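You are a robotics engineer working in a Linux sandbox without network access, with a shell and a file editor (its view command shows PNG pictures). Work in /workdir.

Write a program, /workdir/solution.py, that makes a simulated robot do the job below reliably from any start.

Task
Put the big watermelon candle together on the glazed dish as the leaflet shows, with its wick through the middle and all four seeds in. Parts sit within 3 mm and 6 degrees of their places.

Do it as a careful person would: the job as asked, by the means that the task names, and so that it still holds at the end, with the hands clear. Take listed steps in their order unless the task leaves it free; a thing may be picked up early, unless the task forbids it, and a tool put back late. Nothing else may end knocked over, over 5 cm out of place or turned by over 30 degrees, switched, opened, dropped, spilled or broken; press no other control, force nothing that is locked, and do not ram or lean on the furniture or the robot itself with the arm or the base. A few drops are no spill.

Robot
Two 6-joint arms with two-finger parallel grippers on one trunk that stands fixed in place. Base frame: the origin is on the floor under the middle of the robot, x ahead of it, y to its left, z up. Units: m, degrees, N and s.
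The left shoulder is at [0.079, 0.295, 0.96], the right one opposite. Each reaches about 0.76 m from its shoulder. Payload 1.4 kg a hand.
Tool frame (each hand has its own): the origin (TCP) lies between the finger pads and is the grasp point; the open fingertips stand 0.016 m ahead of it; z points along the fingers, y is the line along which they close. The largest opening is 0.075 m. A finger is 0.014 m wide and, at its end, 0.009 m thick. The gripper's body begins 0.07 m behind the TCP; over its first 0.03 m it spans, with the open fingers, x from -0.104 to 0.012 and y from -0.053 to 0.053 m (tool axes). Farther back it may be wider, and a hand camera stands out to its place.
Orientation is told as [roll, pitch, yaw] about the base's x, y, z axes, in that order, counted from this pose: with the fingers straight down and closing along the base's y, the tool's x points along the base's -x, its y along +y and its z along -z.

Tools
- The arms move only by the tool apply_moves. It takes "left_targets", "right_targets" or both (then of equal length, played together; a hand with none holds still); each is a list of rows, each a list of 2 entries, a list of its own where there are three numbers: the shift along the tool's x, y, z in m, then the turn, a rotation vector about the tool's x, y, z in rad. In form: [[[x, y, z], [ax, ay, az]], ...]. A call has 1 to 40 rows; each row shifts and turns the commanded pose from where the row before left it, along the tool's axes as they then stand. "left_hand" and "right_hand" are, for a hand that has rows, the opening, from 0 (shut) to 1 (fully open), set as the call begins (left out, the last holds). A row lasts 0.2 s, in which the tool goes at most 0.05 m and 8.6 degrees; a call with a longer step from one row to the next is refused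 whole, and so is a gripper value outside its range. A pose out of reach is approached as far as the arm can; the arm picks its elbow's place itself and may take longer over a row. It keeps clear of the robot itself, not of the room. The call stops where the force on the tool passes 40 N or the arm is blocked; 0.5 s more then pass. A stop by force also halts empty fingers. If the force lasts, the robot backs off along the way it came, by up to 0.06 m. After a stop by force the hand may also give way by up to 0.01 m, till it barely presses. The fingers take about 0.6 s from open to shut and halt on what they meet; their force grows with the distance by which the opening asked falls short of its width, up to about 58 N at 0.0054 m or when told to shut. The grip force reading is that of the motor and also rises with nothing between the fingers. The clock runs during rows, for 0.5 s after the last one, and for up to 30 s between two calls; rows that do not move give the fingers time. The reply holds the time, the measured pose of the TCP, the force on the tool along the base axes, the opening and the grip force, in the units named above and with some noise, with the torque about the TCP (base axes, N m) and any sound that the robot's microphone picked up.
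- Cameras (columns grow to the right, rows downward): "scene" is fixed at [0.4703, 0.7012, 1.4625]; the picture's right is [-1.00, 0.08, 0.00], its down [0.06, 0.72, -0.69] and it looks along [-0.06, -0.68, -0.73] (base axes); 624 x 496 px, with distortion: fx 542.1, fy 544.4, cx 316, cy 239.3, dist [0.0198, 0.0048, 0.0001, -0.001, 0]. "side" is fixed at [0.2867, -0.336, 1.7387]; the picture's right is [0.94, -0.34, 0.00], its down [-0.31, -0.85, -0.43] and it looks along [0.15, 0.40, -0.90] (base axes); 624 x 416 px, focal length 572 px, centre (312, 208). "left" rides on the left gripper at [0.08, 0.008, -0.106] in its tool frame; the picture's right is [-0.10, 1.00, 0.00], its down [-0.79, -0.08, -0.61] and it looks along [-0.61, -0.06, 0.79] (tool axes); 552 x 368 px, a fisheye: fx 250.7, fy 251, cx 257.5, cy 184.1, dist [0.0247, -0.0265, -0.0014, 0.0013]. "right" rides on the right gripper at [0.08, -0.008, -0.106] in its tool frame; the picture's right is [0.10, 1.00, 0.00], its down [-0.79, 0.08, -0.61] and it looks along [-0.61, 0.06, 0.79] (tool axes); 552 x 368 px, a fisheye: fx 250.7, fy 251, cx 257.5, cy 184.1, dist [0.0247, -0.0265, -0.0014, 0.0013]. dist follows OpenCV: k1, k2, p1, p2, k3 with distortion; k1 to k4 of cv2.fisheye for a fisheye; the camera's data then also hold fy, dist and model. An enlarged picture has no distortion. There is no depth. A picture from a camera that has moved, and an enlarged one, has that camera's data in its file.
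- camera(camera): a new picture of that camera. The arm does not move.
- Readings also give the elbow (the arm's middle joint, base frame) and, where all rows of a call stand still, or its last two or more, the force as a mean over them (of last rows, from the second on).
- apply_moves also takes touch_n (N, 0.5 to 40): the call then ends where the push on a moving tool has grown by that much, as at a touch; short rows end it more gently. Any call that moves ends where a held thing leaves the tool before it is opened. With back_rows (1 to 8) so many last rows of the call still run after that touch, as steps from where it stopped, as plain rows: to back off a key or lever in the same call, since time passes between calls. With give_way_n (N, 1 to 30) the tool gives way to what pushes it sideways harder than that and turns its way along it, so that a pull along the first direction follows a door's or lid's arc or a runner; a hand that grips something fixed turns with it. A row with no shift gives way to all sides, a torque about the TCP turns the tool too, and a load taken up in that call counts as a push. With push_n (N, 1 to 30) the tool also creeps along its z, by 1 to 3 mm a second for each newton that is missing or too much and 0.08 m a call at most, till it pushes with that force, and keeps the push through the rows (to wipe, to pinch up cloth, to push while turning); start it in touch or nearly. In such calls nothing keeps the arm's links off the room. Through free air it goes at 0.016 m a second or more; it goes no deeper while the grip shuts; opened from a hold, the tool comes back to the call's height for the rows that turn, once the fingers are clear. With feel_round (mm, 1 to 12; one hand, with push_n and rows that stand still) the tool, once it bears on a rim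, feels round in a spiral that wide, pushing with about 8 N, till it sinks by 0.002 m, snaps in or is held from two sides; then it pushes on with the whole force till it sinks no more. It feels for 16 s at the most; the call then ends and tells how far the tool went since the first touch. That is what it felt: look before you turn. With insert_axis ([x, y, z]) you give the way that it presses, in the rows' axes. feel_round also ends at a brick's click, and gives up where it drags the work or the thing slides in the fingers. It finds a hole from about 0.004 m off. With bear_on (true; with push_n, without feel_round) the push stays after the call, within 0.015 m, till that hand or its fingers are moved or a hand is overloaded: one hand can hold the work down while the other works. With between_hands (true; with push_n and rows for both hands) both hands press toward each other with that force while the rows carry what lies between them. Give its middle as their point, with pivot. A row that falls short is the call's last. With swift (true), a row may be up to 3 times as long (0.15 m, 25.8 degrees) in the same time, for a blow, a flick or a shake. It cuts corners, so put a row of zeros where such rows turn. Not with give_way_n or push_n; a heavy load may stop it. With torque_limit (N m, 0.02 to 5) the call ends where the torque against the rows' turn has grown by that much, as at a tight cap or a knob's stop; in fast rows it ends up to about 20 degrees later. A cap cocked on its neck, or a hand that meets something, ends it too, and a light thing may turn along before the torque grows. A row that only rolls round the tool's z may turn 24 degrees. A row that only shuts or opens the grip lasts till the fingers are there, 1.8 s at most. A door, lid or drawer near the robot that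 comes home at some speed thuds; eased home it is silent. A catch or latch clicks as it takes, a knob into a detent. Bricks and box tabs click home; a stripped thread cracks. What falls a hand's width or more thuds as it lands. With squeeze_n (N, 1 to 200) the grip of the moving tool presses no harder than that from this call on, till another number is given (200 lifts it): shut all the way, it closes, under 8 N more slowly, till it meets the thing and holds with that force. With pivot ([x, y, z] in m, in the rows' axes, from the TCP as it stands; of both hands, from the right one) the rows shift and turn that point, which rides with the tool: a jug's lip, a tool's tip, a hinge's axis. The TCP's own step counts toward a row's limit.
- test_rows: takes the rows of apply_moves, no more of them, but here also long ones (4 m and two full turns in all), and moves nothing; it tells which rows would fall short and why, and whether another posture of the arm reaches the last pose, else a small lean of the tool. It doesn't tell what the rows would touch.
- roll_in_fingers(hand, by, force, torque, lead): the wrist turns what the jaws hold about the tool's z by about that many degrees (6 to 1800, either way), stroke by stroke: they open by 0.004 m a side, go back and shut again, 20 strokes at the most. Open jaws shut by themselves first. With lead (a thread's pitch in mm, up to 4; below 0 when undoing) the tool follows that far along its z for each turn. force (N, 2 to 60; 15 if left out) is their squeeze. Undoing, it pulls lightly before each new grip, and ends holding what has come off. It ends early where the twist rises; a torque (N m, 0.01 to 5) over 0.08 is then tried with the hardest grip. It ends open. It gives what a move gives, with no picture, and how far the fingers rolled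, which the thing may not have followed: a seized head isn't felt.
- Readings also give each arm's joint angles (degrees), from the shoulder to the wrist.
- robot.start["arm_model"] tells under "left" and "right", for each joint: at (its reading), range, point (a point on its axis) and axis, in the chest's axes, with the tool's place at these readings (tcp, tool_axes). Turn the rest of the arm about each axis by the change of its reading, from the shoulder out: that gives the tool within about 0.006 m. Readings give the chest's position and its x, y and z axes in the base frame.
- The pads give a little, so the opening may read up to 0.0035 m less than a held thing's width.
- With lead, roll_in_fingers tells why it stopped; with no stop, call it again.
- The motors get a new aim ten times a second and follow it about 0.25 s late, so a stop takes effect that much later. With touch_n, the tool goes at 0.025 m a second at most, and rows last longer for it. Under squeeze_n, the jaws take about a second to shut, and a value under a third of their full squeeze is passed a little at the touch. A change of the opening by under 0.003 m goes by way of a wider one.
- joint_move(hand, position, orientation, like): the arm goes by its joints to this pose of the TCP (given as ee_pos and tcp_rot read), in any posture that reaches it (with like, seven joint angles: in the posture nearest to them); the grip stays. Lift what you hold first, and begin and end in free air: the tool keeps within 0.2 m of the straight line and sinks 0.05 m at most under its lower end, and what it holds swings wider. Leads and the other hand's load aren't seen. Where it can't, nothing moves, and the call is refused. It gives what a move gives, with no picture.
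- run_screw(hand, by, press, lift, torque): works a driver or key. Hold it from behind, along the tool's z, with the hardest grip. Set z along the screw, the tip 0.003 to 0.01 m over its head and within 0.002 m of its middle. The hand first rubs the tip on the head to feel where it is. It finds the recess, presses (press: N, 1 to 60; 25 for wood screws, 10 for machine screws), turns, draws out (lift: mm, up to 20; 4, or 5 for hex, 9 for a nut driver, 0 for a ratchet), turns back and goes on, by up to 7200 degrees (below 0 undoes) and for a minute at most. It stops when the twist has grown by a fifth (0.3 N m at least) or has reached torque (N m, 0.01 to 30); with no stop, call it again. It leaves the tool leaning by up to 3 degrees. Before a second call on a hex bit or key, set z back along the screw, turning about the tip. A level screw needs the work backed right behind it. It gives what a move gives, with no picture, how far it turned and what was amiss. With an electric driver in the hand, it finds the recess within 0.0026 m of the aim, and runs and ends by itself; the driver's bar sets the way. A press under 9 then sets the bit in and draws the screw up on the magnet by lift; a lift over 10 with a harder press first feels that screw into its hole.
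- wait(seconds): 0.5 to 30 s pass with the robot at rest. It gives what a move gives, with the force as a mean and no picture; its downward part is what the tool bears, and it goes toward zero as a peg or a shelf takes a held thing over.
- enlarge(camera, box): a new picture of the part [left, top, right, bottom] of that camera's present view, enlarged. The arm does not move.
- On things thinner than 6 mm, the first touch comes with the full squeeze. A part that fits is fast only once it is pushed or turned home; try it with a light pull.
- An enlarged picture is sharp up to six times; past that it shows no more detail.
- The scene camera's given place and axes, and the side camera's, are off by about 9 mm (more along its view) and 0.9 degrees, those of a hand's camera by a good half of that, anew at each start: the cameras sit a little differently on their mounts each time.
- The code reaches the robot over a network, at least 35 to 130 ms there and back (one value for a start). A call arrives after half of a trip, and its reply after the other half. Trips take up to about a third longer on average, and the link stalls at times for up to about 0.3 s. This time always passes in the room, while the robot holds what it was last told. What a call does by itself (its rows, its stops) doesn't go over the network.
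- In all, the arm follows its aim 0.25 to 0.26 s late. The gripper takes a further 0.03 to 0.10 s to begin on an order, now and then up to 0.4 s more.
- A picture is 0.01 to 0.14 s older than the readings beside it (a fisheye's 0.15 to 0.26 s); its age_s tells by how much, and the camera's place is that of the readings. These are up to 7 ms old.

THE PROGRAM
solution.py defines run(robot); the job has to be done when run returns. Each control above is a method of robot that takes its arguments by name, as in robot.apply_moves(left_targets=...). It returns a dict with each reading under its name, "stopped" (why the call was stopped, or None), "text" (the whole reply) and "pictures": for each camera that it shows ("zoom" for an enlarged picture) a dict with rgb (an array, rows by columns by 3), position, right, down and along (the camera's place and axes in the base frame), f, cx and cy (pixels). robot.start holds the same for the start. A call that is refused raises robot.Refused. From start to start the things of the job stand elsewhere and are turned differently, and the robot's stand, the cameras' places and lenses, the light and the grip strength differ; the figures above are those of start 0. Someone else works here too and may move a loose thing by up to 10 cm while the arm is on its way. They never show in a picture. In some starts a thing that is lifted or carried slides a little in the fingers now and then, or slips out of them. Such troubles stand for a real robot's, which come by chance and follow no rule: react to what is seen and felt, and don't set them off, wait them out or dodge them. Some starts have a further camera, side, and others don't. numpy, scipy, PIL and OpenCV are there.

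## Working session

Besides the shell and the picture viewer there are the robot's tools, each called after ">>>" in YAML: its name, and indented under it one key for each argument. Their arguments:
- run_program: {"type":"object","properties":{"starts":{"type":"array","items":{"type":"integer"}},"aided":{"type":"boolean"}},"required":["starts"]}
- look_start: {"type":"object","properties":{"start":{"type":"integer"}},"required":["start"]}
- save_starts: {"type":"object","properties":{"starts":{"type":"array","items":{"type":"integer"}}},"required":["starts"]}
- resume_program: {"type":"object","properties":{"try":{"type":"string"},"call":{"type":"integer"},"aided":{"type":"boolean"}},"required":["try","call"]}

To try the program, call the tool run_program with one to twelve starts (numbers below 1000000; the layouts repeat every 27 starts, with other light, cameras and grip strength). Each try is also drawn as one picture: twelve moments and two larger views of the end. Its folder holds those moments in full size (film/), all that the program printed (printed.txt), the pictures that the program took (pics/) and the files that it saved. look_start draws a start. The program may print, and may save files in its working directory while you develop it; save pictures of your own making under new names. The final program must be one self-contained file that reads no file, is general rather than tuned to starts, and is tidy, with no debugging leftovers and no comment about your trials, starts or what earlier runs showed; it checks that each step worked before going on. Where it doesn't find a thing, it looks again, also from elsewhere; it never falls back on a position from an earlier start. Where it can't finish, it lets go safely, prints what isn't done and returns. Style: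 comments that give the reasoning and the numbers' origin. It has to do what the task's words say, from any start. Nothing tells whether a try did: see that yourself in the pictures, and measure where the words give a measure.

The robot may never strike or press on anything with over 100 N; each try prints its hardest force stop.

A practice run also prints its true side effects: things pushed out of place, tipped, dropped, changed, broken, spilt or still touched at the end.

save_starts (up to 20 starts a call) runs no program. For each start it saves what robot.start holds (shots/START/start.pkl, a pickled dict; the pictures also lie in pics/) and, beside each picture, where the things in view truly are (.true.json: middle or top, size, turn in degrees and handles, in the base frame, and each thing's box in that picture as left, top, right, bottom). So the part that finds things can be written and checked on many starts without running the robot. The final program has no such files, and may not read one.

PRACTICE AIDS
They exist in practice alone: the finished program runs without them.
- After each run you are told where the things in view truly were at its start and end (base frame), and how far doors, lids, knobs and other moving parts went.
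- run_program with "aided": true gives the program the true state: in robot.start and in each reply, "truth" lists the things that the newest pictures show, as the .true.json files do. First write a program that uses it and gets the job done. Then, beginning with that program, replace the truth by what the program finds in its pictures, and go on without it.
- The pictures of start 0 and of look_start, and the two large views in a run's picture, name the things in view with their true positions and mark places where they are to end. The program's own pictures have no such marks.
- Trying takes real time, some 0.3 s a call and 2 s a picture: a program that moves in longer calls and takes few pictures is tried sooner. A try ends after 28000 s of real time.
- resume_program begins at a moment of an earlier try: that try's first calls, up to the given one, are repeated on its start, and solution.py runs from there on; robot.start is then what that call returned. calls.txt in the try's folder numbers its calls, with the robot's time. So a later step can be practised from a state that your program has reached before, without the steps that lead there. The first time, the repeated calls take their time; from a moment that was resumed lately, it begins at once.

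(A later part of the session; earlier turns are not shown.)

```bash
cd /workdir; cat src/h_eyes.py src/g_spot.py
```

```text
# ---------------------------------------------------------------------------------------------
# Measuring with the hands' cameras
# ---------------------------------------------------------------------------------------------

def covariance_along(frame, spread):
    turn = np.kron(np.eye(2), frame[:3, :3])
    return turn @ np.diag(np.square(spread)) @ turn.T


class Eyes:
    def __init__(self, room):
        self.room = room

    # Calibration

    def find_mount(self, arm):
        """The open fingers show how the camera sits on the hand."""
        tips = np.vstack([FINGER_LINE * [1, side, 1] + [0, side * MAX_OPENING / 2, 0]
                          for side in (1, -1)])[[1, 4, 7, 9, 12, 15]]
        picture = arm.zoom(carry(arm.tool, tips), 8 * MM, masked=False)
        picture.pose = arm.calibration.mount
        fit = Fit([picture], finger_edges, np.eye(4), spread_of(4, 4, 0.4), 12 * MM)
        if fit.support > 0.6:
            arm.calibration.mount = inverse(fit.pose) @ arm.calibration.mount
        return fit.support > 0.6

    def find_grey(self, arm, picture):
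        """Takes the board's colour as the measure for this camera's colours."""
        pixels = picture.pixels(level_grid((-0.12, 0.12), (-0.3, 0.3), 0, 0.01) + self.room.board)
        grey = np.median(sample(picture.colours, pixels[picture.sees(pixels)]), 0)
        arm.grey, picture.colours = arm.grey * grey, picture.colours / grey.astype(np.float32)

    def take_bearings(self, arm, picture, links):
        """Finds the camera from the landmarks in a wide picture, and calibrates the arm by it."""
        room, calibration = self.room, arm.calibration
        picture.pose = calibration.tool(links) @ calibration.mount
        doubt = calibration.doubt(links)
        # The landmarks are moved in place of the camera, in a frame that has it at its origin.
        frame = shift(*picture.eye)

        def edges(eye):
            return [edge.moved(inverse(frame) @ pose)
                    for pose, edges_of in ((room.dish.pose, DISH.edges), (shift(*room.board), board_edges))
                    for edge in edges_of(carry(inverse(pose) @ frame, eye))]

        guesses = [frame]
        if not calibration.sights:
            # Readings may be off by 6 degrees. Start from the likeliest pose that brings the dish
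            # to where it is seen, and from others along the three ways that then stay most open.
            dish = spot_dish(picture)
            if dish is None:
                return False
            known, seen = room.dish.middle - picture.eye, unit(dish - picture.eye)
            across = np.linalg.svd(seen[None])[2][1:]
            slopes = np.hstack([across, np.cross(known, across)])
            gain = doubt @ slopes.T @ np.linalg.inv(slopes @ doubt @ slopes.T + np.eye(2) * 1e-5)
            likeliest = -gain @ across @ known
            variances, ways = np.linalg.eigh((doubt - gain @ slopes @ doubt)[3:, 3:])
            guesses = [nudged(frame, likeliest)] + [
                nudged(frame, likeliest + side * np.append(np.cross(known, turn), turn))
                for turn in (ways * np.sqrt(variances)).T for side in (1.4, -1.4)]
        # Three standard deviations of the camera's turn, at the usual 0.3 m, and some more.
        reach = min(0.03, 0.9 * math.sqrt(np.trace(doubt[3:, 3:])) + 3 * MM)
        view = picture.without([part.solid for part in room.parts if part is not room.dish])
        fit = max((Fit([view], edges, guess, doubt, reach) for guess in guesses), key=support_of)
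        if fit.seen < 40 or fit.support < (0.6 if calibration.sights else 0.7):
            return False
        picture.pose = frame @ inverse(fit.pose) @ picture.pose
        calibration.add(links, picture.pose, fit.information)
        return True

    def follow_dish(self, picture):
        """If a wide picture shows that the dish has been pushed, puts it there on the map."""
        dish = self.room.dish
        if unit(picture.eye - dish.middle)[2] < 0.65:  # a flatter view can err by a centimetre
            return
        fit = self.fit(dish, picture, self.at_rest(dish, 3), 5 * MM)
        place = spot_dish(picture) if fit.seen >= 50 and fit.support < 0.5 else None
        if place is not None:
            fit = self.fit(dish, picture, self.at_rest(dish, 8), 15 * MM, shift(*place[:2], BOARD_TOP))
        # Up to 3.5 mm may be the camera's own error.
        if fit.seen >= 50 and fit.support > 0.75 and length(gap(dish.pose, fit.pose)[:2]) > 3.5 * MM:
            self.room.move(dish, shift(*fit.pose[:2, 3], BOARD_TOP))

    def find_leaflet(self, pictures):
        """Where its foot runs decides how near to it a part can be taken."""
        room = self.room
        nearest = sorted(pictures, key=lambda picture: length(picture.eye - room.leaflet[:3, 3]))
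        fit = Fit([self.unhidden(picture, room.dish) for picture in nearest[:8]], leaflet_edges,
                  room.leaflet, np.array([12 * MM] + [1e-5] * 4 + [2 * DEG]), 22 * MM)
        # If it is not made out, it is taken to be as near as it may be.
        room.leaflet = fit.pose if fit.support > 0.5 else shift(x=-0.02) @ room.leaflet

    # Parts

    def unhidden(self, picture, part):
        """The picture without the things that may stand in front of this part."""
        dish = self.room.dish
        solids = self.room.board_before(part.middle, picture.eye) if part.pose[2, 3] < BOARD_TOP else []
        for other in self.room.parts:
            if other is part or other.lost or part.is_in(other):
                continue
            if (other is dish or part.shape is WICK) and other.is_under(part):
                continue
            solid = other.solid
            if other.base is not None:  # only what stands out of its base
                solid[:, 2] = np.maximum(solid[:, 2], other.base.top)
            nearer = length(other.middle - picture.eye) < length(part.middle - picture.eye)
            if (part is dish or solid[:, 2].min() > part.middle[2]
                    or nearer and other.top > part.pose[2, 3] + 8 * MM):
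                solids.append(solid)
        return picture.without(solids)

    def share_in_view(self, part, camera):
        """About how much of a part's height a camera sees over the board's edge."""
        solid, eye = part.solid, camera[:3, 3]
        crossing = solid + (eye - solid) * np.maximum(0, BOARD_TOP - solid[:, 2:]) / (eye[2] - solid[:, 2:])
        return 1 - np.mean((solid[:, 2] < BOARD_TOP - 1 * MM) & (self.room.level_at(crossing) == BOARD_TOP))

    def fit(self, part, picture, spread, reach, guess=None):
        """Fits a part to a picture, starting from where it is believed to be."""
        shape, guess = part.shape, part.pose if guess is None else guess
        cover = -math.inf  # the height up to which it is sunk in something
        bowls = []
        if shape is WICK:
            cover = max([other.top for other in self.room.round_about(part, HEART)], default=cover)
            bowls = self.room.round_about(part, PITH)
        elif part.base is not None:
            cover = part.base.top
        elif shape is SEED and is_upright(guess) and self.room.off_rack(guess[:3, 3]) < 0:
            cover = BOARD_TOP + RACK_SOLID[:, 2].max()

        def in_sight(points):
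            free = points[:, 2] > cover + 1.5 * MM
            for bowl in bowls:  # what is down in it is seen only through its mouth
                depth = np.maximum(0, bowl.top - points[:, 2:])
                crossing = points + (picture.eye - points) * depth / (picture.eye[2] - points[:, 2:])
                free &= (depth[:, 0] == 0) | (length(crossing[:, :2] - bowl.pose[:2, 3]) < PITH.hollow - 1.5 * MM)
            return free

        def edges(eye):
            found = shape.edges(eye) + (shape.pocket_edges() if part.pockets_known else [])
            found = [edge.only(in_sight(carry(guess, edge.points))) for edge in found]
            return [edge for edge in found if len(edge.points)]

        return Fit([self.unhidden(picture, part)], edges, guess, spread, reach)

    def fit_again(self, part, picture, spread, reach):
        """The same with further tries from nearby, in case it catches on a shadow's edge."""
        fit = self.fit(part, picture, spread, reach)
        for x, y in ((0, 0), (1, 0), (0, 1), (-1, 0), (0, -1)):
            if fit.support < 0.72:
                guess = shift(x * reach / 3, y * reach / 3) @ part.pose
                fit = max(fit, self.fit(part, picture, spread, reach / 2, guess), key=support_of)
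        return fit

    @staticmethod
    def at_rest(part, across, turn=6.0):
        """How far a part that stands or lies may be from where it is believed to be."""
        upright = is_upright(part.pose)
        if upright and part.shape.is_round and not part.pockets_known:
            turn = 0.01  # nothing shows it
        return np.append(spread_of(across, 0.6, 0.5 if upright else 1.2)[:5], turn * DEG)

    def _guesses(self, part, eye):
        """The ways in which a spotted part may stand or lie; the usual ones come first."""
        shape, place = part.shape, part.middle
        if shape is WICK and not is_upright(part.pose):
            return [[part.pose @ shift(z=along * MM) for along in (0, -5, 5)]]
        # Near the board's edge it may be on the other level, along the same line of sight.
        level = place[2] = self.room.level_at(place)
        other = place + (eye - part.middle) * (TABLE_TOP + BOARD_TOP - 2 * level) / (eye - part.middle)[2]
        places = [place] + [other] * int(self.room.can_stand_at(other, 6 * MM))
        turns = [spin("z", heading) for heading in HEADINGS[::2]]
        attitudes = [turns[:1 if shape.is_round else None]] + [
            [turn @ attitude for turn in turns] for attitude in shape.fallen]
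        return [[standing_at(place, turn, shape) for place in places for turn in each]
                for each in attitudes]

    def _best_guess(self, part, picture):
        for hole in self.room.board + RACK_HOLES:
            if part.shape is SEED and length((hole - part.middle)[:2]) < 0.011:
                # A wider search would catch on the dark hole's outline.
                part.pose = shift(*hole) @ spin("z", math.pi)
                return self.fit_again(part, picture, self.at_rest(part, 1.5, 3), 2.5 * MM)
        fits = []
        for rank, guesses in enumerate(self._guesses(part, picture.eye)):
            for part.pose in guesses:
                fit = self.fit(part, picture, self.at_rest(part, 8, 15),
                               min(0.025, 3 * MM + 0.4 * part.shape.radius))
                part.pose = fit.pose
                grounded = self.room.can_stand_at(np.append(part.middle[:2], part.solid[:, 2].min()), 3 * MM)
                fit.support = (fit.seen >= 30) * fit.support - 0.04 * min(rank, 2) - 0.1 * (not grounded)
                fits.append(fit)
            if max(map(support_of, fits)) > 0.85:
                break
        return max(fits, key=support_of)

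    def recognise(self, part, picture):
        """Tells whether a spotted part is there, and measures how it stands or lies."""
        shape, spotted = part.shape, part.pose
        part.pockets_known = False
        best = self._best_guess(part, picture)
        if 0.3 < best.support < 0.93:  # from a truer place, a guess that was lost may do better
            part.pose = best.pose
            best = max(best, self._best_guess(part, picture), key=support_of)
        part.pose = best.pose
        found = best.support > 0.68 and not any(
            other is not part and other.checked and not other.lost and other.shape is shape
            and length(other.middle - part.middle) < 6 * MM for other in self.room.parts)
        if found and shape is SEED:
            found = self._is_dark_all_over(part, self.unhidden(picture, part))
        if found and shape is SEED and not is_upright(part.pose) and part.pose[0, 2] > 0:
            # Its ends are alike, and a hand best stands it up by the one toward the robot.
            part.pose = part.pose @ shift(z=shape.height) @ spin("x", math.pi)
        if found and shape is HEART and is_upright(part.pose):
            self.find_pockets(part, picture)
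        part.pose, part.checked = part.pose if found else spotted, found
        return found

    @staticmethod
    def _is_dark_all_over(seed, picture):
        """The rack's holes have much of a seed's outline, but only their middles are dark."""
        inside, near, far = (picture.silhouette(seed.solid, margin * MM * picture.scale_at(seed.middle))
                             > picture.hidden for margin in (0, 1.5, 4))
        light, around = picture.colours.max(-1), far & ~near
        return (inside.any() and around.any()
                and np.percentile(light[inside], 85) < 0.85 * np.percentile(light[around], 70))

    def find_pockets(self, heart, picture):
        """Turns the heart's pose so that its four pockets lie where the picture is darkest."""
        picture = self.unhidden(picture, heart)
        points = np.stack([circle(radius * MM, HEART.height) for radius in (17, 19, 21, 23)])
        pixels = picture.pixels(carry(heart.pose, points))
        red, seen = sample(picture.colours, pixels)[..., 0], picture.sees(pixels)
        if seen.mean() > 0.5:
            waves = np.exp(4j * np.arctan2(points[..., 1], points[..., 0]))[seen]
            heart.pose = heart.pose @ spin("z", np.angle(np.sum((red[seen].mean() - red[seen]) * waves)) / 4)
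            heart.pockets_known = True

    @staticmethod
    def is_askew(seed, picture):
        """Whether the fingers have turned a seed till one of its long flanks lies on a pad."""
        spread = covariance_along(seed.pose, [1 * MM, 0.4 * MM, 0.5 * MM, 0.5 * DEG, 1 * DEG, 1 * DEG])
        poses = [seed.pose @ shift(*SEED.FLATS) @ spin("z", turn * DEG) @ shift(*-SEED.FLATS)
                 for turn in (0, 21.5, -21.5)]
        square, *turned = (Fit([picture], SEED.edges, pose, spread, 1.5 * MM).support for pose in poses)
        return max(turned) > max(square, 0.72)

    @staticmethod
    def seed_shift(seed, picture):
        """How far a seed held by its flats is seen from where it is believed to be, or None.

        The fingers hide its sides, so only its ends are looked for, along its middle line. That
        gives the shift across the line of sight.
        """
        ray, across = unit(seed.middle - picture.eye), seed.pose[:3, 1]
        way = unit(np.cross(across, ray))
        way *= -np.sign(way @ picture.pose[:3, 1])  # from its cap toward its foot
        line = carry(seed.pose, SEED.solid * [1, 0, 1]) - picture.eye
        line = line / (line @ ray)[:, None] * length(seed.middle - picture.eye)
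        cap, foot = line[(line @ way).argmin()], line[(line @ way).argmax()]
        size = round(length(foot - cap) / (0.1 * MM))  # the line is sampled each 0.1 mm
        points = picture.eye + cap + np.outer(np.arange(-80, size + 95) / size, foot - cap)
        # The darkest of some parallel lines finds its thin tip.
        pixels = picture.pixels(points + np.outer(np.linspace(-0.8, 0.8, 5) * MM, across)[:, None])
        colours = sample(picture.colours, pixels) + 0.1
        light = np.log(colours.max(-1).min(0))
        black = (tone(colours - 0.1, "dark") * (1 - ramp(colours.max(-1) / colours.min(-1), 1.5, 2.2))).max(0)

        def mean(values, first, count):
            sums = np.cumsum(values)
            return (sums[first + count] - sums[first]) / count

        # It is glossy: seen from its tip, its foot mirrors the ground, so only the cap's end tells.
        # Seen from behind, the cap may mirror the lamp, but the rest is black, unlike the pocket.
        caps = np.arange(10, 155)
        score = mean(light, caps - 8, 8) - mean(light, caps, 8)
        if ray @ seed.pose[:3, 0] > 0:
            score = (np.minimum(score, 0.5) + mean(black, caps + size - 25, 25)
                     - mean(black, caps + size, 15) + 2 * (mean(black, caps, size) - 0.8))
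        shifts = (caps - 79.5) * 0.1 * MM
        best = (score - 0.2 * ramp(np.abs(shifts), 1.2 * MM, 2 * MM)).argmax()  # mostly it stays
        return shifts[best] * way if score[best] > 0.3 else None

    def seated_fit(self, part, picture):
        """Where a picture shows the part resting flat on its base, or None if it does not."""
        base, dish, seat = part.base, self.room.dish, inverse(part.base.pose) @ part.pose
        # The dish tells the camera's pose, so that all in the candle is measured against it.
        fit = self.fit(dish, picture, self.at_rest(dish, 2), 3 * MM)
        if fit.support > 0.55:
            picture.pose = dish.pose @ inverse(fit.pose) @ picture.pose
        flat = np.array([1, 1, 0.3, 0.3, 0.3, 1])
        if base is not dish:
            fit = self.fit(base, picture, self.at_rest(base, 2) * flat, 3 * MM)
            if fit.support > 0.55:
                self.room.move(base, fit.pose)
        part.pose = base.pose @ seat
        fit = self.fit(part, picture, self.at_rest(part, 2, 4) * flat, 4 * MM)
        # The wick's place shows only by its disc, unless it stands in the heart's hole.
        enough = 75 if part.shape is WICK and not self.room.round_about(part, HEART) else 8
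        return fit if fit.support > 0.65 and fit.seen >= enough else None

    def is_gone(self, part, picture):
        """Whether a wide picture has a good view of a standing part's place, and shows it empty."""
        mark, place = MARKS[part.shape][0], part.pose[:3, 3]
        picture = self.unhidden(picture, part)
        half, ray = mark.beside[-1][1] * MM + 0.004, part.middle - picture.eye
        grid = level_grid((-half, half), (-half, half), mark.height * MM, half / 20) + place
        if (not is_upright(part.pose) or length(ray) > 0.33 or ray[2] > -0.7 * length(ray)
                or picture.sees(picture.pixels(grid)).mean() < 0.75):
            return False
        return votes([picture], mark, grid)[16:25, 16:25].max() < 0.1


# ---------------------------------------------------------------------------------------------
# Spotting things in wide pictures
# ---------------------------------------------------------------------------------------------

# How a thing shows on a level at some height (mm): its material fills a disc or ring (radii in
# mm), and not the rings beside that. 'usual' is the contrast that it has in good pictures.
Mark = collections.namedtuple("Mark", "material height ring beside usual")
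MARKS = {
    DISH: [Mark("teal", 15, (0, 75), [(90, 117)], 0.8)],
    RIND: [Mark("green", 22, (0, 36), [(52, 68)], 0.7)],
    HEART: [Mark("red", 27, (0, 24), [(36, 48)], 0.7)],
    PITH: [Mark("pale", 48, (31, 36), [(20, 28), (39, 47)], 0.2),  # its rim
           Mark("pale", 30, (0, 26), [(44, 60)], 0.3)],            # fallen
    WICK: [Mark("steel", 1, (4, 8), [(0, 2), (11, 15)], 0.12)],    # its disc round the dark collar
    SEED: [Mark("dark", 9, (0, 4.5), [(11, 16)], 0.6)],
}
FALLEN_DISC = [Mark(material, 8, (0, 3.5), [(9, 14)], 0.3) for material in ("dark", "pale")]
FAINT = 0.25  # of the usual contrast: below this a mark is not worth a closer look


def level_grid(xs, ys, height, cell):
    x, y = np.meshgrid(np.arange(*xs, cell), np.arange(*ys, cell), indexing="ij")
    return np.stack([x, y, np.full_like(x, height)], -1)


def ring_mean(values, weights, inner, outer):
    """The weighted mean over a ring round each cell (radii in cells), and the share weighed."""
    steps = np.arange(-int(outer), int(outer) + 1)
    radius = np.hypot(steps[:, None], steps)
    kernel = ((radius >= inner) & (radius <= outer)).astype(np.float32)
    total, share = (cv2.filter2D(image.astype(np.float32), -1, kernel / kernel.sum(),
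                                 borderType=cv2.BORDER_CONSTANT)
                    for image in (values * weights, weights))
    return total / np.maximum(share, 1e-3), share


def votes(pictures, mark, grid):
    """How well the pictures agree that the mark is at each place; 1 is as well as usual."""
    cell = (grid[1, 0, 0] - grid[0, 0, 0]) / MM
    total, weight = 0.0, 0.15  # a place that is hardly seen gets few votes
    for picture in pictures:
        pixels = picture.pixels(grid)
        match, seen = tone(sample(picture.colours, pixels), mark.material), picture.sees(pixels)
        (within, share), *beside = (ring_mean(match, seen, *np.divide(radii, cell))
                                    for radii in [mark.ring] + mark.beside)
        contrast = (within - np.max([mean for mean, _ in beside], 0)) / mark.usual
        # Near and steep views count most.
        ray = grid - picture.eye
        share = ramp(share, 0.3, 0.8) * (ray[..., 2] / length(ray)) ** 2 * 0.3 / length(ray)
        total, weight = total + share * np.clip(contrast, -0.2, 1.3), weight + share
    return total / weight


def spot_dish(picture):
    """Roughly where a picture shows the dish, anywhere in front of the robot."""
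    mark = MARKS[DISH][0]
    grid = level_grid((0.12, 0.72), (-0.40, 0.45), BOARD_TOP + mark.height * MM, 4 * MM)
    score = votes([picture], mark, grid)
    return grid.reshape(-1, 3)[score.argmax()] if score.max() > 0.4 else None


def spot(room, pictures, mark, count):
    """The best (score, place on the ground) for a mark, apart from what is known to be there."""
    cell = float(np.clip(mark.ring[1] / 12, 1.2, 3.0)) * MM
    grid = room.board + level_grid((TABLE_NEAR - 0.01, LEAFLET_FOOT + 0.04),
                                   (TABLE_RIGHT, TABLE_LEFT), 0, cell)
    grid[..., 2] = room.level_at(grid) + mark.height * MM
    score, found = votes(pictures, mark, grid), []
    places, score = grid[score > FAINT], score[score > FAINT]
    # Nothing lies inside the furniture; this also leaves out the drawings on the leaflet.
    score[room.clearance(places, room.posts(lost=False)) < min(0.3 * mark.height, 3) * MM] = 0
    if mark.material == "dark":  # the rack's holes are dark even with no seed in them
        score[room.off_rack(places) < 0] -= 0.35
    while len(found) < count and score.max(initial=0) > FAINT:
        best = places[score.argmax()]
        found.append((score.max(), best - mark.height * MM * UP))
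        score[length(places - best) < mark.beside[-1][0] * 1.2 * MM] = 0
    return found


def fallen_wicks(room, place):
    """The poses in which a wick comes to rest that tips over with its disc at the place."""
    heading, tilt = np.meshgrid(np.arange(0, 360, 3) * DEG, np.arange(15, 110, 1.5) * DEG, indexing="ij")
    axes = np.stack([np.sin(tilt) * np.cos(heading), np.sin(tilt) * np.sin(heading), np.cos(tilt)], -1)
    feet = place + WICK.DISC * np.sin(tilt)[..., None] * UP
    points = feet[:, :, None] + np.linspace(0.018, WICK.height, 6)[:, None] * axes[:, :, None]
    room_left = room.clearance(points.reshape(-1, 3), room.posts(lost=False)).reshape(points.shape[:-1])
    touch = (room_left.min(-1) < WICK.STICK + 0.5 * MM).argmax(1)
    return np.array([shift(*feet[i, j]) @ spin("z", heading[i, j]) @ spin("y", tilt[i, j])
                     for i, j in enumerate(touch)])


def stick_votes(pictures, poses):
    """Lit from above, a fallen wick is a thin line that is brighter than both its sides."""
    points = poses[:, None, :3, 3] + np.linspace(0.010, 0.064, 19)[:, None] * poses[:, None, :3, 2]
    total, weight = 0.0, 15.0
    for picture in pictures:
        level, pixels = np.log(picture.colours[..., 1] + 0.1), picture.pixels(points)
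        across = unit(pixels[:, -1] - pixels[:, 0])[:, None, ::-1] * [1, -1]
        across *= 2.5 + 2 * MM * picture.scale_at(points[0, 0])
        # The brightest pixel nearby is taken, as the poses are only rough.
        line = sample(cv2.dilate(level, np.ones((3, 3))), pixels) - np.maximum(
            sample(level, pixels + across), sample(level, pixels - across))
        seen = picture.sees(pixels)
        total, weight = total + (np.clip(line / 0.15, -1, 1) * seen).sum(1), weight + seen.sum(1)
    return total / weight


def candidates(room, pictures, shape):
    """Rough poses at which the pictures may show a loose part of this shape, the best first."""
    solids = [part.solid for part in room.parts if part is not room.dish and not part.lost]
    pictures = [picture.without(solids) for picture in pictures]
    found = [(score, shift(*place)) for mark in MARKS[shape]
             for score, place in spot(room, pictures, mark, 6 if shape is SEED else 2)]
    if shape is WICK and all(score < 0.65 for score, _ in found):
        lines = [picture.without(room.bright_lines()) for picture in pictures]
        for score, place in (each for mark in FALLEN_DISC for each in spot(room, pictures, mark, 6)):
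            poses = fallen_wicks(room, place)
            scores = stick_votes(lines, poses) * min(1.0, score + 0.3)
            found.append((0.8 * scores.max(), poses[scores.argmax()]))
    return [pose for score, pose in sorted(found, key=lambda pair: -pair[0]) if score > FAINT]
```

```bash
cd /workdir; cat src/d_arm.py src/e_room.py
```

```text
# ---------------------------------------------------------------------------------------------
# An arm: its true pose from its readings, and moves that make up for its joints' friction
# ---------------------------------------------------------------------------------------------

class Calibration:
    """Learns from pictures of the board how an arm's true pose differs from the one read.

    The unknowns are the six joints' zeros, the shoulder's pose, the tool's pose on the wrist,
    and how much each joint sags as it turns. USUAL and SPREAD are their means and standard
    deviations on this kind of robot.
    """

    UNITS = np.array([DEG] * 6 + ([MM] * 3 + [DEG] * 3) * 2 + [0.01] * 6)
    USUAL = UNITS * [0, 0, 0.5, 0, 0, 0, 0, 0, -7.6, 0, -0.95, 0, -1.1, 0, -4.5, 0, -0.15, 0,
                     -0.12, 0, -0.68, -0.77, -1.06, 0]
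    SPREAD = UNITS * [1, 1, 1, 2.8, 2.8, 3.2, 18, 18, 6, 0.4, 0.5, 0.2, 0.8, 0.8, 0.6, 0.15, 0.15,
                      0.2, 0.2, 0.3, 0.3, 0.3, 0.3, 0.2]
    USUAL_JOINTS = np.array([0, 0.6, 1.3, 1.0, 0, 0])  # the sag is counted from here
    LEFT_OVER = np.array([0.45 * MM] * 3 + [0.08 * DEG] * 3)  # what the unknowns don't explain

    def __init__(self, hand, mount):
        self.hand, self.mount = hand, mount
        self.sights = []
        self.errors, self.covariance = self.USUAL, np.diag(self.SPREAD ** 2)
        self.terms = self._terms(self.errors)

    def _terms(self, errors):
        root = shift(*arm_root(self.hand))
        return (errors[:6] - errors[18:] * self.USUAL_JOINTS, 1 + errors[18:],
                root @ offset(errors[6:12]) @ inverse(root), offset(errors[12:18]))

    def tool(self, q, errors=None):
        zeros, gains, shoulder, wrist = self.terms if errors is None else self._terms(errors)
        return shoulder @ tool_at(self.hand, q * gains + zeros) @ wrist

    def joints(self, tool):
        zeros, gains, shoulder, wrist = self.terms
        q = joints_for(self.hand, inverse(shoulder) @ tool @ inverse(wrist))
        return None if q is None else (q - zeros) / gains

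    def _linear(self, q):
        """How the camera's pose goes with the unknowns, and its covariance beyond them."""
        slopes = jacobian(lambda errors: self.tool(q, errors) @ self.mount, self.errors)
        lever = np.eye(6)
        lever[:3, 3:] = np.cross(np.eye(3), self.tool(q)[:3, :3] @ self.mount[:3, 3]).T
        return slopes, lever @ np.diag(self.LEFT_OVER ** 2) @ lever.T

    def doubt(self, q):
        """The covariance of the camera's pose at these readings."""
        slopes, noise = self._linear(q)
        return slopes @ self.covariance @ slopes.T + noise

    def add(self, q, camera, information):
        """Takes in that the camera was seen to be at this pose; odd sights come to count less."""
        self.sights.append((q, camera, information))
        linear = [self._linear(sight[0]) for sight in self.sights]
        for round_no in range(3):
            weight = np.diag(self.SPREAD ** -2)
            pull = weight @ (self.USUAL - self.errors)
            for (q, camera, information), (slopes, noise) in zip(self.sights, linear):
                miss = gap(self.tool(q) @ self.mount, camera)
                trust = information @ np.linalg.inv(np.eye(6) + noise @ information)
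                if round_no:
                    trust = trust / (1 + miss @ trust @ miss / 30)
                weight = weight + slopes.T @ trust @ slopes
                pull = pull + slopes.T @ trust @ miss
            self.covariance = np.linalg.inv(weight)
            self.errors = self.errors + self.covariance @ pull
            self.terms = self._terms(self.errors)


def within(across, height, turn, way=UP):
    """A tolerance, as the matrix that measures a miss in it; the height is counted along the way."""
    slant = np.eye(6)
    slant[:2, 2] = -way[:2] / way[2]
    return slant / spread_of(across, height, turn)[:, None]


class Arm:
    # A joint moves only while its command leads it by so much, upward or downward (friction
    # over stiffness), and then comes to rest with this scatter.
    LEADS = np.array([[0.55, 1.55, 0.9, 1.15, 1.05, 0.85],
                      [-0.55, -2.05, -1.2, -1.3, -1.1, -0.85]]) * DEG
    # The shoulder's grow with its load: by so much for each metre that the hand is past 0.4 m.
    SHOULDER_LEADS = np.array([2.6, -4.3]) * DEG
    SCATTER = np.array([0.1, 0.14, 0.15, 0.18, 0.1, 0.1]) * DEG
    RUN_UP = 0.7 * DEG  # over less than this, a joint either sticks or jumps too far
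    BACKLASH = np.array([0.03, 0.0, 0.0, 0.07, 0.06, 0.04]) * DEG  # to either side
    JOINT_SETS = [list(joints) for count in range(1, 7)
                  for joints in itertools.combinations(range(6), count)]

    def __init__(self, robot, hand):
        self.robot, self.hand = robot, hand
        self.aim = self._read_tool(robot.start)  # the commanded pose, from which rows go on
        self.q = self._read_joints(robot.start)  # the motors' angles
        self.links = self.q                      # the same less the backlash
        self.leads = self.LEADS.copy()
        self.opening = robot.start[hand + "_gripper_width"]
        self.angles = robot.start[hand + "_joint angles"]
        self.lens = robot.start["pictures"][hand]
        self.calibration = Calibration(hand, inverse(self.aim) @ camera_pose(self.lens))
        self.grey = np.full(3, 135.0)  # the board's colour in this camera
        self.held, self.in_hand = None, None  # the part held, and its pose in the tool's frame
        self.empty_below = 0.0                # the opening that tells that the part is gone
        self.mishaps = []                     # where the tool was when steps failed

    def _read_tool(self, reply):
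        pose = shift(*reply[self.hand + "_ee_pos"])
        pose[:3, :3] = Rotation.from_euler("xyz", reply[self.hand + "_tcp_rot"], True).as_matrix()
        return pose @ FINGERS_DOWN

    def _read_joints(self, reply):
        """The joints' readings, good to 0.035 degrees, refined by the tool's, good to 0.06 mm."""
        side, read = SIDE[self.hand], np.delete(reply[self.hand + "_joint angles"], 2)  # a dummy
        q = (read - [0, 0, 0, 0, 90, 0]) * [-side, 1, 1, 1, side, side] * DEG
        noise = spread_of(0.06, 0.06, 0.035)
        slopes = jacobian(lambda q: tool_at(self.hand, q), q) / noise[:, None]
        miss = gap(tool_at(self.hand, q), self._read_tool(reply)) / noise
        return q + np.linalg.solve(slopes.T @ slopes + np.eye(6) / noise[3] ** 2, slopes.T @ miss)

    @property
    def tool(self):
        return self.calibration.tool(self.links)

    @property
    def camera(self):
        return self.tool @ self.calibration.mount

    # Moving

    def _call(self, rows, **options):
        try:
            reply = self.robot.apply_moves(**{self.hand + "_targets": rows}, **options)
        except self.robot.Refused as refusal:
            raise Trouble(f"a move of the {self.hand} arm was refused: {refusal}") from refusal
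        self._take(reply)

    def _take(self, reply):
        self.angles = reply[self.hand + "_joint angles"]
        self.q = self._read_joints(reply)
        self.links = np.clip(self.links, self.q - self.BACKLASH, self.q + self.BACKLASH)
        self.opening = reply[self.hand + "_gripper_width"]
        stopped = reply["stopped"] or "out of reach" in reply["text"] and "out of reach"
        if stopped:
            self.aim = self._read_tool(reply)  # after a stop, rows go on from near the tool
        if self.held and (self.opening < self.empty_below or "left the tool" in reply["text"]):
            part = self.drop()
            raise Trouble(f"the {part.shape.name} slipped out of the fingers")
        if stopped:
            raise Trouble(f"the {self.hand} arm was stopped: {stopped}")

    def drop(self):
        """Notes that the part has left the fingers and is somewhere below."""
        part, self.held = self.held, None
        part.pose, part.lost = self.tool @ self.in_hand, True
        return part

    def _command(self, commands):
        """Sends joint commands as rows, within the limits of a row and of a call."""
        poses = [self.aim]
        for q in commands:
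            last, pose = poses[-1], tool_at(self.hand, q)
            step = gap(last, pose)
            count = 1 + int(max(length(step[:3]) / 0.048, length(step[3:]) / (8.3 * DEG)))
            poses += [nudged(last, step * k / count) for k in range(1, count + 1)]
        for first in range(1, len(poses), 40):
            rows = []
            for pose in poses[first:first + 40]:
                # Rounded here as the robot would, so that both keep the same aim.
                step = np.round(gap(np.eye(4), inverse(self.aim) @ pose), 4)
                self.aim = self.aim @ offset(step)
                rows.append([step[:3].tolist(), step[3:].tolist()])
            self._call(rows)

    def _lead(self, q, way):
        """How far the command has to be ahead at q for the joints to turn that way, or to rest."""
        leads = self.leads.copy()
        hand = carry(tool_at(self.hand, q), [-0.03, 0, -0.12]) - arm_root(self.hand)
        leads[:, 1] += self.SHOULDER_LEADS * (length(hand[:2]) - 0.4)
        return leads.mean(0) + way * (leads[0] - leads[1]) / 2

    def _leg(self, start, end, shares):
        """Commands from start to end that lead every joint the way that it turns."""
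        way = np.sign(end - start) * (np.abs(end - start) > 1e-5)
        return [q + self._lead(q, way) for q in start + np.outer([0, *shares, 1], end - start)]

    def _land(self, commands, start, end, learning):
        """Lets the arm catch up and takes the lead off. The miss tells what the leads now are."""
        self._command(commands + [commands[-1], end + self._lead(end, 0)])
        for joint in np.flatnonzero(np.abs(end - start) > 0.9 * self.RUN_UP):
            miss = np.clip(end[joint] - self.q[joint], -0.6 * DEG, 0.6 * DEG)
            shares = np.roll([1, 0.4], int(end[joint] < start[joint]))  # less for the other way
            self.leads[:, joint] += learning[joint] * miss * shares
        self.leads = np.clip(self.leads, self.LEADS - 1 * DEG, self.LEADS + 1 * DEG)

    def take_aim(self):
        """Sets the command anew, as the aim kept here drifts from the robot's over many rows."""
        pose = tool_at(self.hand, self.q)
        angles = Rotation.from_matrix((pose @ FINGERS_DOWN)[:3, :3]).as_euler("xyz", True)
        order = {"ee_pos": pose[:3, 3].round(4).tolist(), "tcp_rot": angles.round(1).tolist()}
        try:
            reply = self.robot.joint_move(hand=self.hand, position=order["ee_pos"],
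                                          orientation=order["tcp_rot"], like=self.angles)
        except self.robot.Refused:
            return
        self.aim = self._read_tool({f"{self.hand}_{name}": value for name, value in order.items()})
        self._take(reply)

    def glide(self, end):
        """A move by the joints at some 0.13 m or 28 degrees a second, eased at both ends."""
        start = self.q
        step = gap(tool_at(self.hand, start), tool_at(self.hand, end))
        count = 3 + int(max(length(step[:3]) / 0.026, np.abs(end - start).max() / (5.5 * DEG),
                            length(step[3:]) / (5.5 * DEG)))
        speeds = np.minimum(1.0, np.minimum(0.4 * np.arange(1, count + 1),
                                            0.15 * 2.5 ** np.arange(count)[::-1]))
        self._land(self._leg(start, end, np.cumsum(speeds) / speeds.sum()), start, end, np.full(6, 0.15))
        if self.miss(self.calibration.tool(end), TIPS, within(25, 25, 5)) > 1:  # ten times the usual
            raise Trouble(f"the {self.hand} arm does not follow its command")

    def joints(self, goal):
        q = self.calibration.joints(goal)
        if q is None or (q < JOINT_LOW).any() or (q > JOINT_HIGH).any():
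            raise Trouble(f"the {self.hand} arm does not reach")
        return q

    def miss(self, goal, point, tolerance):
        """How far a point of the tool, and its turn, are off the goal, in tolerances."""
        return length(tolerance @ gap(self.tool @ shift(*point), goal @ shift(*point)))

    def step(self, goal, point, tolerance, free=True):
        """A short, straight move with the joints that promise the least miss.

        Each joint that moves adds its scatter, so those with little to mend are left at rest.
        In free air, a joint with only a little to do first goes back for a run-up.
        """
        wanted = self.joints(goal) - self.links
        slopes = jacobian(lambda q: self.calibration.tool(q) @ shift(*point), self.links + wanted)
        lifts, slopes = slopes[2], tolerance @ slopes
        scatter = (self.SCATTER * length(slopes.T)) ** 2
        best, turns = math.inf, None
        for joints in self.JOINT_SETS:
            these = np.linalg.lstsq(slopes[:, joints], slopes @ wanted, rcond=None)[0]
            left = np.sum((slopes[:, joints] @ these - slopes @ wanted) ** 2) + scatter[joints].sum()
            if left < best:
                best, turns = left, np.zeros(6)
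                turns[joints] = these
        short = (turns != 0) & (np.abs(turns) < self.RUN_UP) & free
        # A run-up that changes the height starts from above.
        way = np.where(short & (np.abs(lifts) > 0.12), -np.sign(lifts), np.sign(turns))
        end = np.where(turns != 0, self.links + turns + way * self.BACKLASH, self.q)
        start = np.where(short, end - way * self.RUN_UP, self.q)
        commands = self._leg(self.q, start, [1]) if short.any() else []
        if short.any():
            self.links = np.where(short, start, self.links)
        # Joints land best when they slow down to under a degree a second.
        left, farthest = [0.0], max(np.abs(end - start).max(), 1e-6)
        while left[0] < farthest:
            left.insert(0, left[0] + np.clip(0.35 * left[0], 0.16 * DEG, 1.5 * DEG))
        commands += self._leg(start, end, 1 - np.array(left[1:]) / farthest)
        # On the way down among things, the shoulder's miss may come from a touch.
        self._land(commands, start, end, 0.35 * np.array([1, free or turns[1] < 0, 1, 1, 1, 1]))

    def settle(self, goal, point, tolerance, tries=7):
        """Steps toward the goal till the miss is within the tolerance, eased with each try."""
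        leads, borne = self.leads.copy(), 0
        for done in range(tries):
            if self.miss(goal, point, tolerance) < 1 + 0.7 * done / tries:
                return
            before = self.tool[2, 3]
            self.step(goal, point, tolerance)
            borne += self.tool[2, 3] > max(before - 1 * MM, goal[2, 3] + 4 * MM)
            if borne == 2:
                break
        self.leads = leads  # if something is in the way, the misses tell nothing of the leads
        if borne == 2 or self.miss(goal, point, tolerance) > 2.5:
            raise Trouble(f"the {self.hand} arm does not come to its aim")

    def rise(self, height):
        """Straight up from among things, so without run-ups."""
        self.step(raised(self.tool, height), TIPS, within(0.7, 4, 2), free=False)

    def sink(self, angle):
        """Turns the shoulder alone. Where the hand is borne, a degree presses with some 3 N."""
        start, end = self.q, self.q + angle * SHOULDER
        shares = np.linspace(0, 1, 2 + int(angle / (0.16 * DEG)))[1:-1]
        self._land(self._leg(start, end, shares), start, end, np.zeros(6))

    def sink_till_borne(self, angle, times):
        for _ in range(times):
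            shoulder = self.q[1]
            self.sink(angle)
            if self.q[1] - shoulder < 0.36 * angle:
                return

    def open_to(self, width, squeeze=200.0):
        still = [[0.0] * 3, [0.0] * 3]
        self._call([still] * 3, squeeze_n=squeeze,
                   **{self.hand + "_hand": min(1.0, width / MAX_OPENING)})

    # Seeing

    def _picture(self, data, masked=True):
        solids = gripper_solids(self.opening) if masked else []
        return Picture(data, self.camera, self.grey).without(
            [carry(self.tool, solid) for solid in solids], 0.6 * MM)

    def look(self):
        return self._picture(self.robot.camera(camera=self.hand)["pictures"][self.hand])

    def zoom(self, points, margin, masked=True):
        """An enlarged picture of a square of the view that takes in the points."""
        view = Picture(self.lens, self.camera, self.grey)
        pixels = np.clip(view.pixels(points), 0, view.size)
        low, high = pixels.min(0), pixels.max(0)
        side = (high - low).max() + 2 * margin * view.scale_at(np.mean(points, 0))
        side = int(np.clip(side, 92, 360))  # at 92 pixels it is enlarged the full six times
        corner = np.clip((low + high - side) / 2, 0, view.size - side).astype(int)
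        reply = self.robot.enlarge(camera=self.hand, box=corner.tolist() + (corner + side).tolist())
        return self._picture(reply["pictures"]["zoom"], masked)

# ---------------------------------------------------------------------------------------------
# What stands where
# ---------------------------------------------------------------------------------------------

PARKING = {hand: shift(0.28, 0.38 * side, 1.0) @ tool_turn(0, 8 * DEG) for hand, side in SIDE.items()}


class Part:
    def __init__(self, shape, pose):
        self.shape, self.pose = shape, pose
        self.base = None      # the part that it sits on, once it is in the candle
        self.checked = False  # whether the pose has been measured, not only spotted
        self.lost = False     # whether it is no longer at the pose
        self.pockets_known = False

    @property
    def solid(self):
        return carry(self.pose, self.shape.solid)

    @property
    def middle(self):
        return carry(self.pose, self.shape.middle)

    @property
    def top(self):
        return self.solid[:, 2].max()

    def is_in(self, other):
        return self.base is not None and (self.base is other or self.base.is_in(other))

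    def is_under(self, other):
        """Whether the other part's middle is within this one's girth."""
        return length(other.middle[:2] - self.middle[:2]) < self.shape.radius

    def posts(self):
        """Upright cylinders that cover it: x, y, radius and top."""
        shape = self.shape
        radius = 2 * MM if shape is WICK else shape.radius
        if self.lost:  # anywhere within the 10 cm by which it may have been moved
            return [(*self.middle[:2], radius + 0.1, BOARD_TOP + max(shape.height, 2 * radius))]
        if is_upright(self.pose):
            return [(*carry(self.pose, [0, 0, shape.height])[:2], radius, self.top)]
        axis = carry(self.pose, np.linspace([0, 0, 0], [0, 0, shape.height], 7))
        return [(x, y, radius, min(z + radius, self.top)) for x, y, z in axis]


def is_upright(pose):
    """A part across the board's edge leans by some degrees; one that has fallen, by far more."""
    return tilt_of(pose) < 15 * DEG


def beyond(sideways, upward):
    """The distance to a block, from those to its side and its top; below zero inside."""
    return (np.hypot(np.maximum(sideways, 0), np.maximum(upward, 0))
            + np.minimum(np.maximum(sideways, upward), 0))


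class Room:
    def __init__(self, board):
        self.board = board                            # the middle of the board's top
        self.leaflet = shift(*board + [LEAFLET_FOOT, 0, TABLE_TOP - BOARD_TOP])  # its foot's line
        self.dish = Part(DISH, shift(*board + DISH_ON_BOARD))
        self.parts = [self.dish]

    def level_at(self, points):
        """The height of the board or the table under the points."""
        on_board = (np.abs(points[..., :2] - self.board[:2]) < BOARD_HALF).all(-1)
        return np.where(on_board, BOARD_TOP, TABLE_TOP)

    def over_ground(self, tool):
        return lowest_tip(tool) - self.level_at(carry(tool, TIPS))

    def can_stand_at(self, point, play):
        """Whether the ground is at the point's height somewhere within the play round it."""
        near = point + box((-play, play), (-play, play), (0,))
        return (np.abs(self.level_at(near) - point[2]) < 4 * MM).any()

    def posts(self, but=None, lost=True):
        return np.array([post for part in self.parts if part is not but and (lost or not part.lost)
                         for post in part.posts()])

    def round_about(self, part, *shapes):
        """The other parts of these shapes within whose girth this one is."""
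        return [other for other in self.parts if other is not part and not other.lost
                and other.shape in shapes and other.is_under(part)]

    def move(self, part, pose):
        """Puts a part at a new pose on the map, along with what sits in it."""
        step = shift(*gap(part.pose, pose)[:2])
        for other in self.parts:
            if other.is_in(part) or part.shape is HEART and other.shape is WICK and other.base:
                other.pose = step @ other.pose
        part.pose = pose

    def off_rack(self, points):
        corners = RACK_SOLID[:, :2] + self.board[:2]
        return np.maximum(corners.min(0) - points[..., :2], points[..., :2] - corners.max(0)).max(-1)

    def board_before(self, point, eye):
        """The piece of the board that may hide a point beside it from the eye, if there is one."""
        point, eye = point[:2] - self.board[:2], eye[:2] - self.board[:2]
        if not ((np.abs(point) > BOARD_HALF) & (eye * np.sign(point) < BOARD_HALF)).any():
            return []
        xs, ys = np.clip(point + [[-0.04], [0.04]], -BOARD_HALF, BOARD_HALF).T
        return [box(xs, ys, (0,)) + self.board]

    def bright_lines(self):
        """Solids round the furniture's edges that shine like a wick."""
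        (x, y), thin = BOARD_HALF, np.array([-2.5, 2.5]) * MM
        rim = [box(side * x + thin, (low, low + y / 2), thin) for side in (1, -1)
               for low in np.arange(-2, 2) * y / 2]
        rim += [box((-x, x), side * y + thin, thin) for side in (1, -1)]
        foot = [box((-LEAFLET_LIP, 0.002), (low, low + 0.14), (0, 0.008)) for low in np.arange(-2, 2) * 0.14]
        return ([solid + self.board for solid in rim + [RACK_SOLID]]
                + [carry(self.leaflet, solid) for solid in foot])

    def clearance(self, points, posts):
        """Each point's distance to the furniture and the posts."""
        local, z = points - self.board, points[:, 2]
        x, y, up = carry(inverse(self.leaflet), points).T
        off_leaflet = np.maximum(up * math.cos(LEAFLET_SLOPE)
                                 - (x + LEAFLET_LIP) * math.sin(LEAFLET_SLOPE),
                                 np.abs(y) - LEAFLET_HALF)
        off_posts = beyond(length(points[:, None, :2] - posts[:, :2]) - posts[:, 2],
                           z[:, None] - posts[:, 3])
        return np.minimum.reduce([
            beyond(np.maximum(TABLE_NEAR - local[:, 0], local[:, 1] - TABLE_LEFT), z - TABLE_TOP),
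            beyond((np.abs(local[:, :2]) - BOARD_HALF).max(1), local[:, 2]),
            beyond(self.off_rack(points), local[:, 2] - RACK_SOLID[:, 2].max()), off_leaflet,
            local[:, 1] - TABLE_RIGHT, off_posts.min(1)])

    def free_places(self, part):
        """Well spread places on the board with room for the part and the fingers round it."""
        reach = part.shape.radius if is_upright(part.pose) else part.shape.height / 2 + 0.01
        limit = BOARD_HALF - reach - 0.012
        places = box(*(np.arange(-half, half, 0.012) for half in limit), (0,)) + self.board
        posts = self.posts(but=part)
        room = np.minimum((length(places[:, None, :2] - posts[:, :2]) - posts[:, 2]).min(1),
                          self.off_rack(places) + 0.01)
        places = places[room > reach + 0.024]
        far = [length(places[:, :2] - arm_root(hand)[:2]) for hand in SIDE]
        # Some that both arms reach, and some at each arm's best distance.
        chosen = []
        for cost, count in ((np.maximum(*far), 4), (abs(far[0] - 0.38), 2), (abs(far[1] - 0.38), 2)):
            cost = cost + 0.1 * length(places - part.middle)
            for _ in range(count):
                apart = [i for i in np.argsort(cost)
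                         if all(length(places[i] - other) > 0.05 for other in chosen)]
                chosen += [places[i] for i in apart[:1]]
        return chosen
```

```bash
cd /workdir; ls runs | tail -8; ls runs/031* | head -30; grep -h "short" runs/031*/*/printed.txt | awk '$2>3.6' | head -40; cat dev/hooks.py | head -150
```

```text
031_start16
031_start17
031_start18
031_start19
031_start20
031_start21
031_start7
031_start8
runs/031_start10:
calls.log
calls.txt
ck_0051.pkl
ck_0079.pkl
ck_0085.pkl
ck_0094.pkl
ck_0114.pkl
ck_0151.pkl
ck_0185.pkl
ck_0221.pkl
ck_0292.pkl
ck_0316.pkl
ck_0338.pkl
ck_0355.pkl
ck_0371.pkl
ck_0405.pkl
ck_0413.pkl
ck_0428.pkl
ck_0452.pkl
ck_0501.pkl
ck_0537.pkl
ck_0543.pkl
film
film.png
fit_0051_0040_rind_recognise.jpg
fit_0051_0040_rind_recognise.pkl
fit_0051_0041_heart_recognise.jpg
fit_0051_0041_heart_recognise.pkl
fit_0051_0042_pith_recognise.jpg

# ---- development hooks ----
import pickle, time, sys, traceback
np.set_printoptions(precision=1, suppress=True, linewidth=200)
FITS = []; CALLS = [0]; TRUTH = {}
class Spy:
    def __init__(s, r): SPY.append(s); s.r = r; s.start = r.start; s.Refused = r.Refused; s.log = open("calls.log", "w")
    def __getattr__(s, name):
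        def f(**kw):
            CALLS[0] += 1; out = getattr(s.r, name)(**kw)
            if out.get("truth") and out.get("pictures"): TRUTH["now"] = out["truth"]; TRUTH.setdefault("all", []).extend(out["truth"])
            h = "left" if "left_targets" in kw else "right"
            s.log.write(f"{CALLS[0]} {name} {sys._getframe(1).f_code.co_name}<{'<'.join(x.name for x in traceback.extract_stack()[-3:-8:-1])} " + (f"{h} n={len(kw[h + '_targets'])} t={out['time']} p={out[h + '_ee_pos']} F={out[h + '_force']} w={out[h + '_gripper_width']} g={out[h + '_grip_force']} {out['stopped'] or ''} {out.get('sound') or out.get('sounds') or ''}" if name == "apply_moves" else "") + "\n"); s.log.flush()
            return out
        return f
def overlay(pic, items, text):
    im = np.clip(pic.colours[..., ::-1] * 125, 0, 255).astype(np.uint8).copy()
    im[(cv2.dilate(pic.hidden, np.ones((3, 3))) > 0) & (pic.hidden == 0)] = (0, 200, 200)
    for edges, pose, col in items:
        for e in edges(carry(inverse(pose), pic.eye)):
            if len(e.points):
                uv = pic.pixels(carry(pose, e.points))
                for u in uv[pic.sees(uv)]: im[max(0, int(u[1] - .5)):int(u[1] + 1.5), max(0, int(u[0] - .5)):int(u[0] + 1.5)] = col
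    cv2.putText(im, text, (4, 16), 0, .5, (0, 0, 0), 3); cv2.putText(im, text, (4, 16), 0, .5, (255, 255, 255), 1); return im
_fit_init = Fit.__init__
FL = open("fits.log", "w")
def _spy_fit(self, pictures, edges, guess, spread, reach):
    _fit_init(self, pictures, edges, guess, spread, reach)
    st = [x.name for x in traceback.extract_stack()[-2:-8:-1] if x.name != "fit_again"]; fr = sys._getframe(1).f_locals; name = fr["shape"].name if "shape" in fr else ""
    FITS.append(1); tag = f"{CALLS[0]:04d}_{len(FITS):04d}_{name}_{st[1]}"
    FL.write(f"{tag} {st[2]} sup {self.support:.2f} n {self.seen} moved {gap(guess, self.pose) / spread_of(1, 1, 1)} at {self.pose[:3, 3] / MM}\n"); FL.flush()
    if name and not QUIET[0] and st[1] != "_best_guess":
        cv2.imwrite(f"fit_{tag}.jpg", overlay(pictures[-1], [(edges, guess, (255, 200, 0)), (edges, self.pose, (255, 0, 255))], f"{tag} {self.support:.2f}"))
        pickle.dump(dict(pics=[pack(p) for p in pictures], guess=guess, spread=spread, reach=reach, pose=self.pose, name=name, truth=TRUTH.get("now")), open(f"fit_{tag}.pkl", "wb"))
QUIET = [False]
def pack(p): return dict(p.__dict__, colours=cv2.imencode(".png", np.clip(p.colours * 100 + .5, 0, 255).astype(np.uint8))[1], hidden=cv2.imencode(".png", p.hidden)[1], burnt=cv2.imencode(".png", p.burnt)[1])
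Fit.__init__ = _spy_fit
_recognise = Eyes.recognise
def _spy_recognise(self, part, picture):
    guess = part.pose; ok = _recognise(self, part, picture); tag = f"{CALLS[0]:04d}_{len(FITS):04d}_{part.shape.name}_recognise"
    cv2.imwrite(f"fit_{tag}.jpg", overlay(picture, [(part.shape.edges, guess, (255, 200, 0)), (part.shape.edges, part.pose, (255, 0, 255))], f"{tag} {ok} {tilt_of(part.pose) / DEG:.0f}"))
    pickle.dump(dict(pics=[pack(picture)], guess=guess, pose=part.pose, name=part.shape.name, truth=TRUTH.get("now"), ok=ok), open(f"fit_{tag}.pkl", "wb")); return ok
Eyes.recognise = _spy_recognise
_seed_shift = Eyes.seed_shift
def _spy_shift(seed, picture):
    d = _seed_shift(seed, picture); tag = f"{CALLS[0]:04d}_{len(FITS):04d}_seed_shift"; pose = seed.pose if d is None else shift(*d) @ seed.pose
    text = "none" if d is None else f"{-np.sign(d[2]) * length(d) / MM:.1f}"; FL.write(f"{tag} {text}\n")
    cv2.imwrite(f"fit_{tag}.jpg", overlay(picture, [(SEED.edges, seed.pose, (255, 200, 0)), (SEED.edges, pose, (255, 0, 255))], f"{tag} {text}"))
    pickle.dump(dict(pics=[pack(picture)], guess=seed.pose, pose=pose, name="seed", truth=TRUTH.get("now")), open(f"fit_{tag}.pkl", "wb")); return d
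Eyes.seed_shift = staticmethod(_spy_shift)
_land = Arm._land
LANDS = []
def _spy_land(self, commands, start, end, learning):
    q0, leads = self.q, self.leads.copy(); _land(self, commands, start, end, learning)
    LANDS.append(dict(call=CALLS[0], hand=self.hand, q0=q0, start=start, end=end, q=self.q, leads=leads, learning=max(learning), held=self.held and self.held.shape.name))
    SPY[0].log.write("     turn " + " ".join(f"{a / DEG:5.1f}" for a in end - start) + " miss " + " ".join(f"{a / DEG:5.2f}" for a in self.q - end) + f" mm {gap(tool_at(self.hand, end), tool_at(self.hand, self.q))[:3] / MM}\n")
Arm._land = _spy_land
SPY = []
def guarded(f):
    def run(robot):
        try: f(robot)
        except Exception as e:
            print("EXC", repr(e), "at call", CALLS[0], "<".join(f"{x.name}:{x.lineno}" for x in traceback.extract_tb(e.__traceback__)[::-1][:6]))
        pickle.dump(LANDS, open("lands.pkl", "wb"))
    return run
import io
class _P(pickle.Pickler):
    def persistent_id(s, o):
        if isinstance(o, Spy): return "robot"
        if isinstance(o, (Shape, type)):
            for k, v in globals().items():
                if v is o and k[0] != "_" and (isinstance(o, Shape) or o.__module__ == Shape.__module__): return k
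class _U(pickle.Unpickler):
    def persistent_load(s, k): return SPY[0] if k == "robot" else globals()[k]
def checkpoint(job, tag=""):
    with open(f"ck_{CALLS[0]:04d}{tag}.pkl", "wb") as f: _P(f).dump((job, CALLS[0], TRUTH.get("now")))
def restore(path):
    job, CALLS[0], TRUTH["now"] = _U(open(path, "rb")).load(); return jobgrep: runs/031*/*/printed.txt: No such file or directory
```

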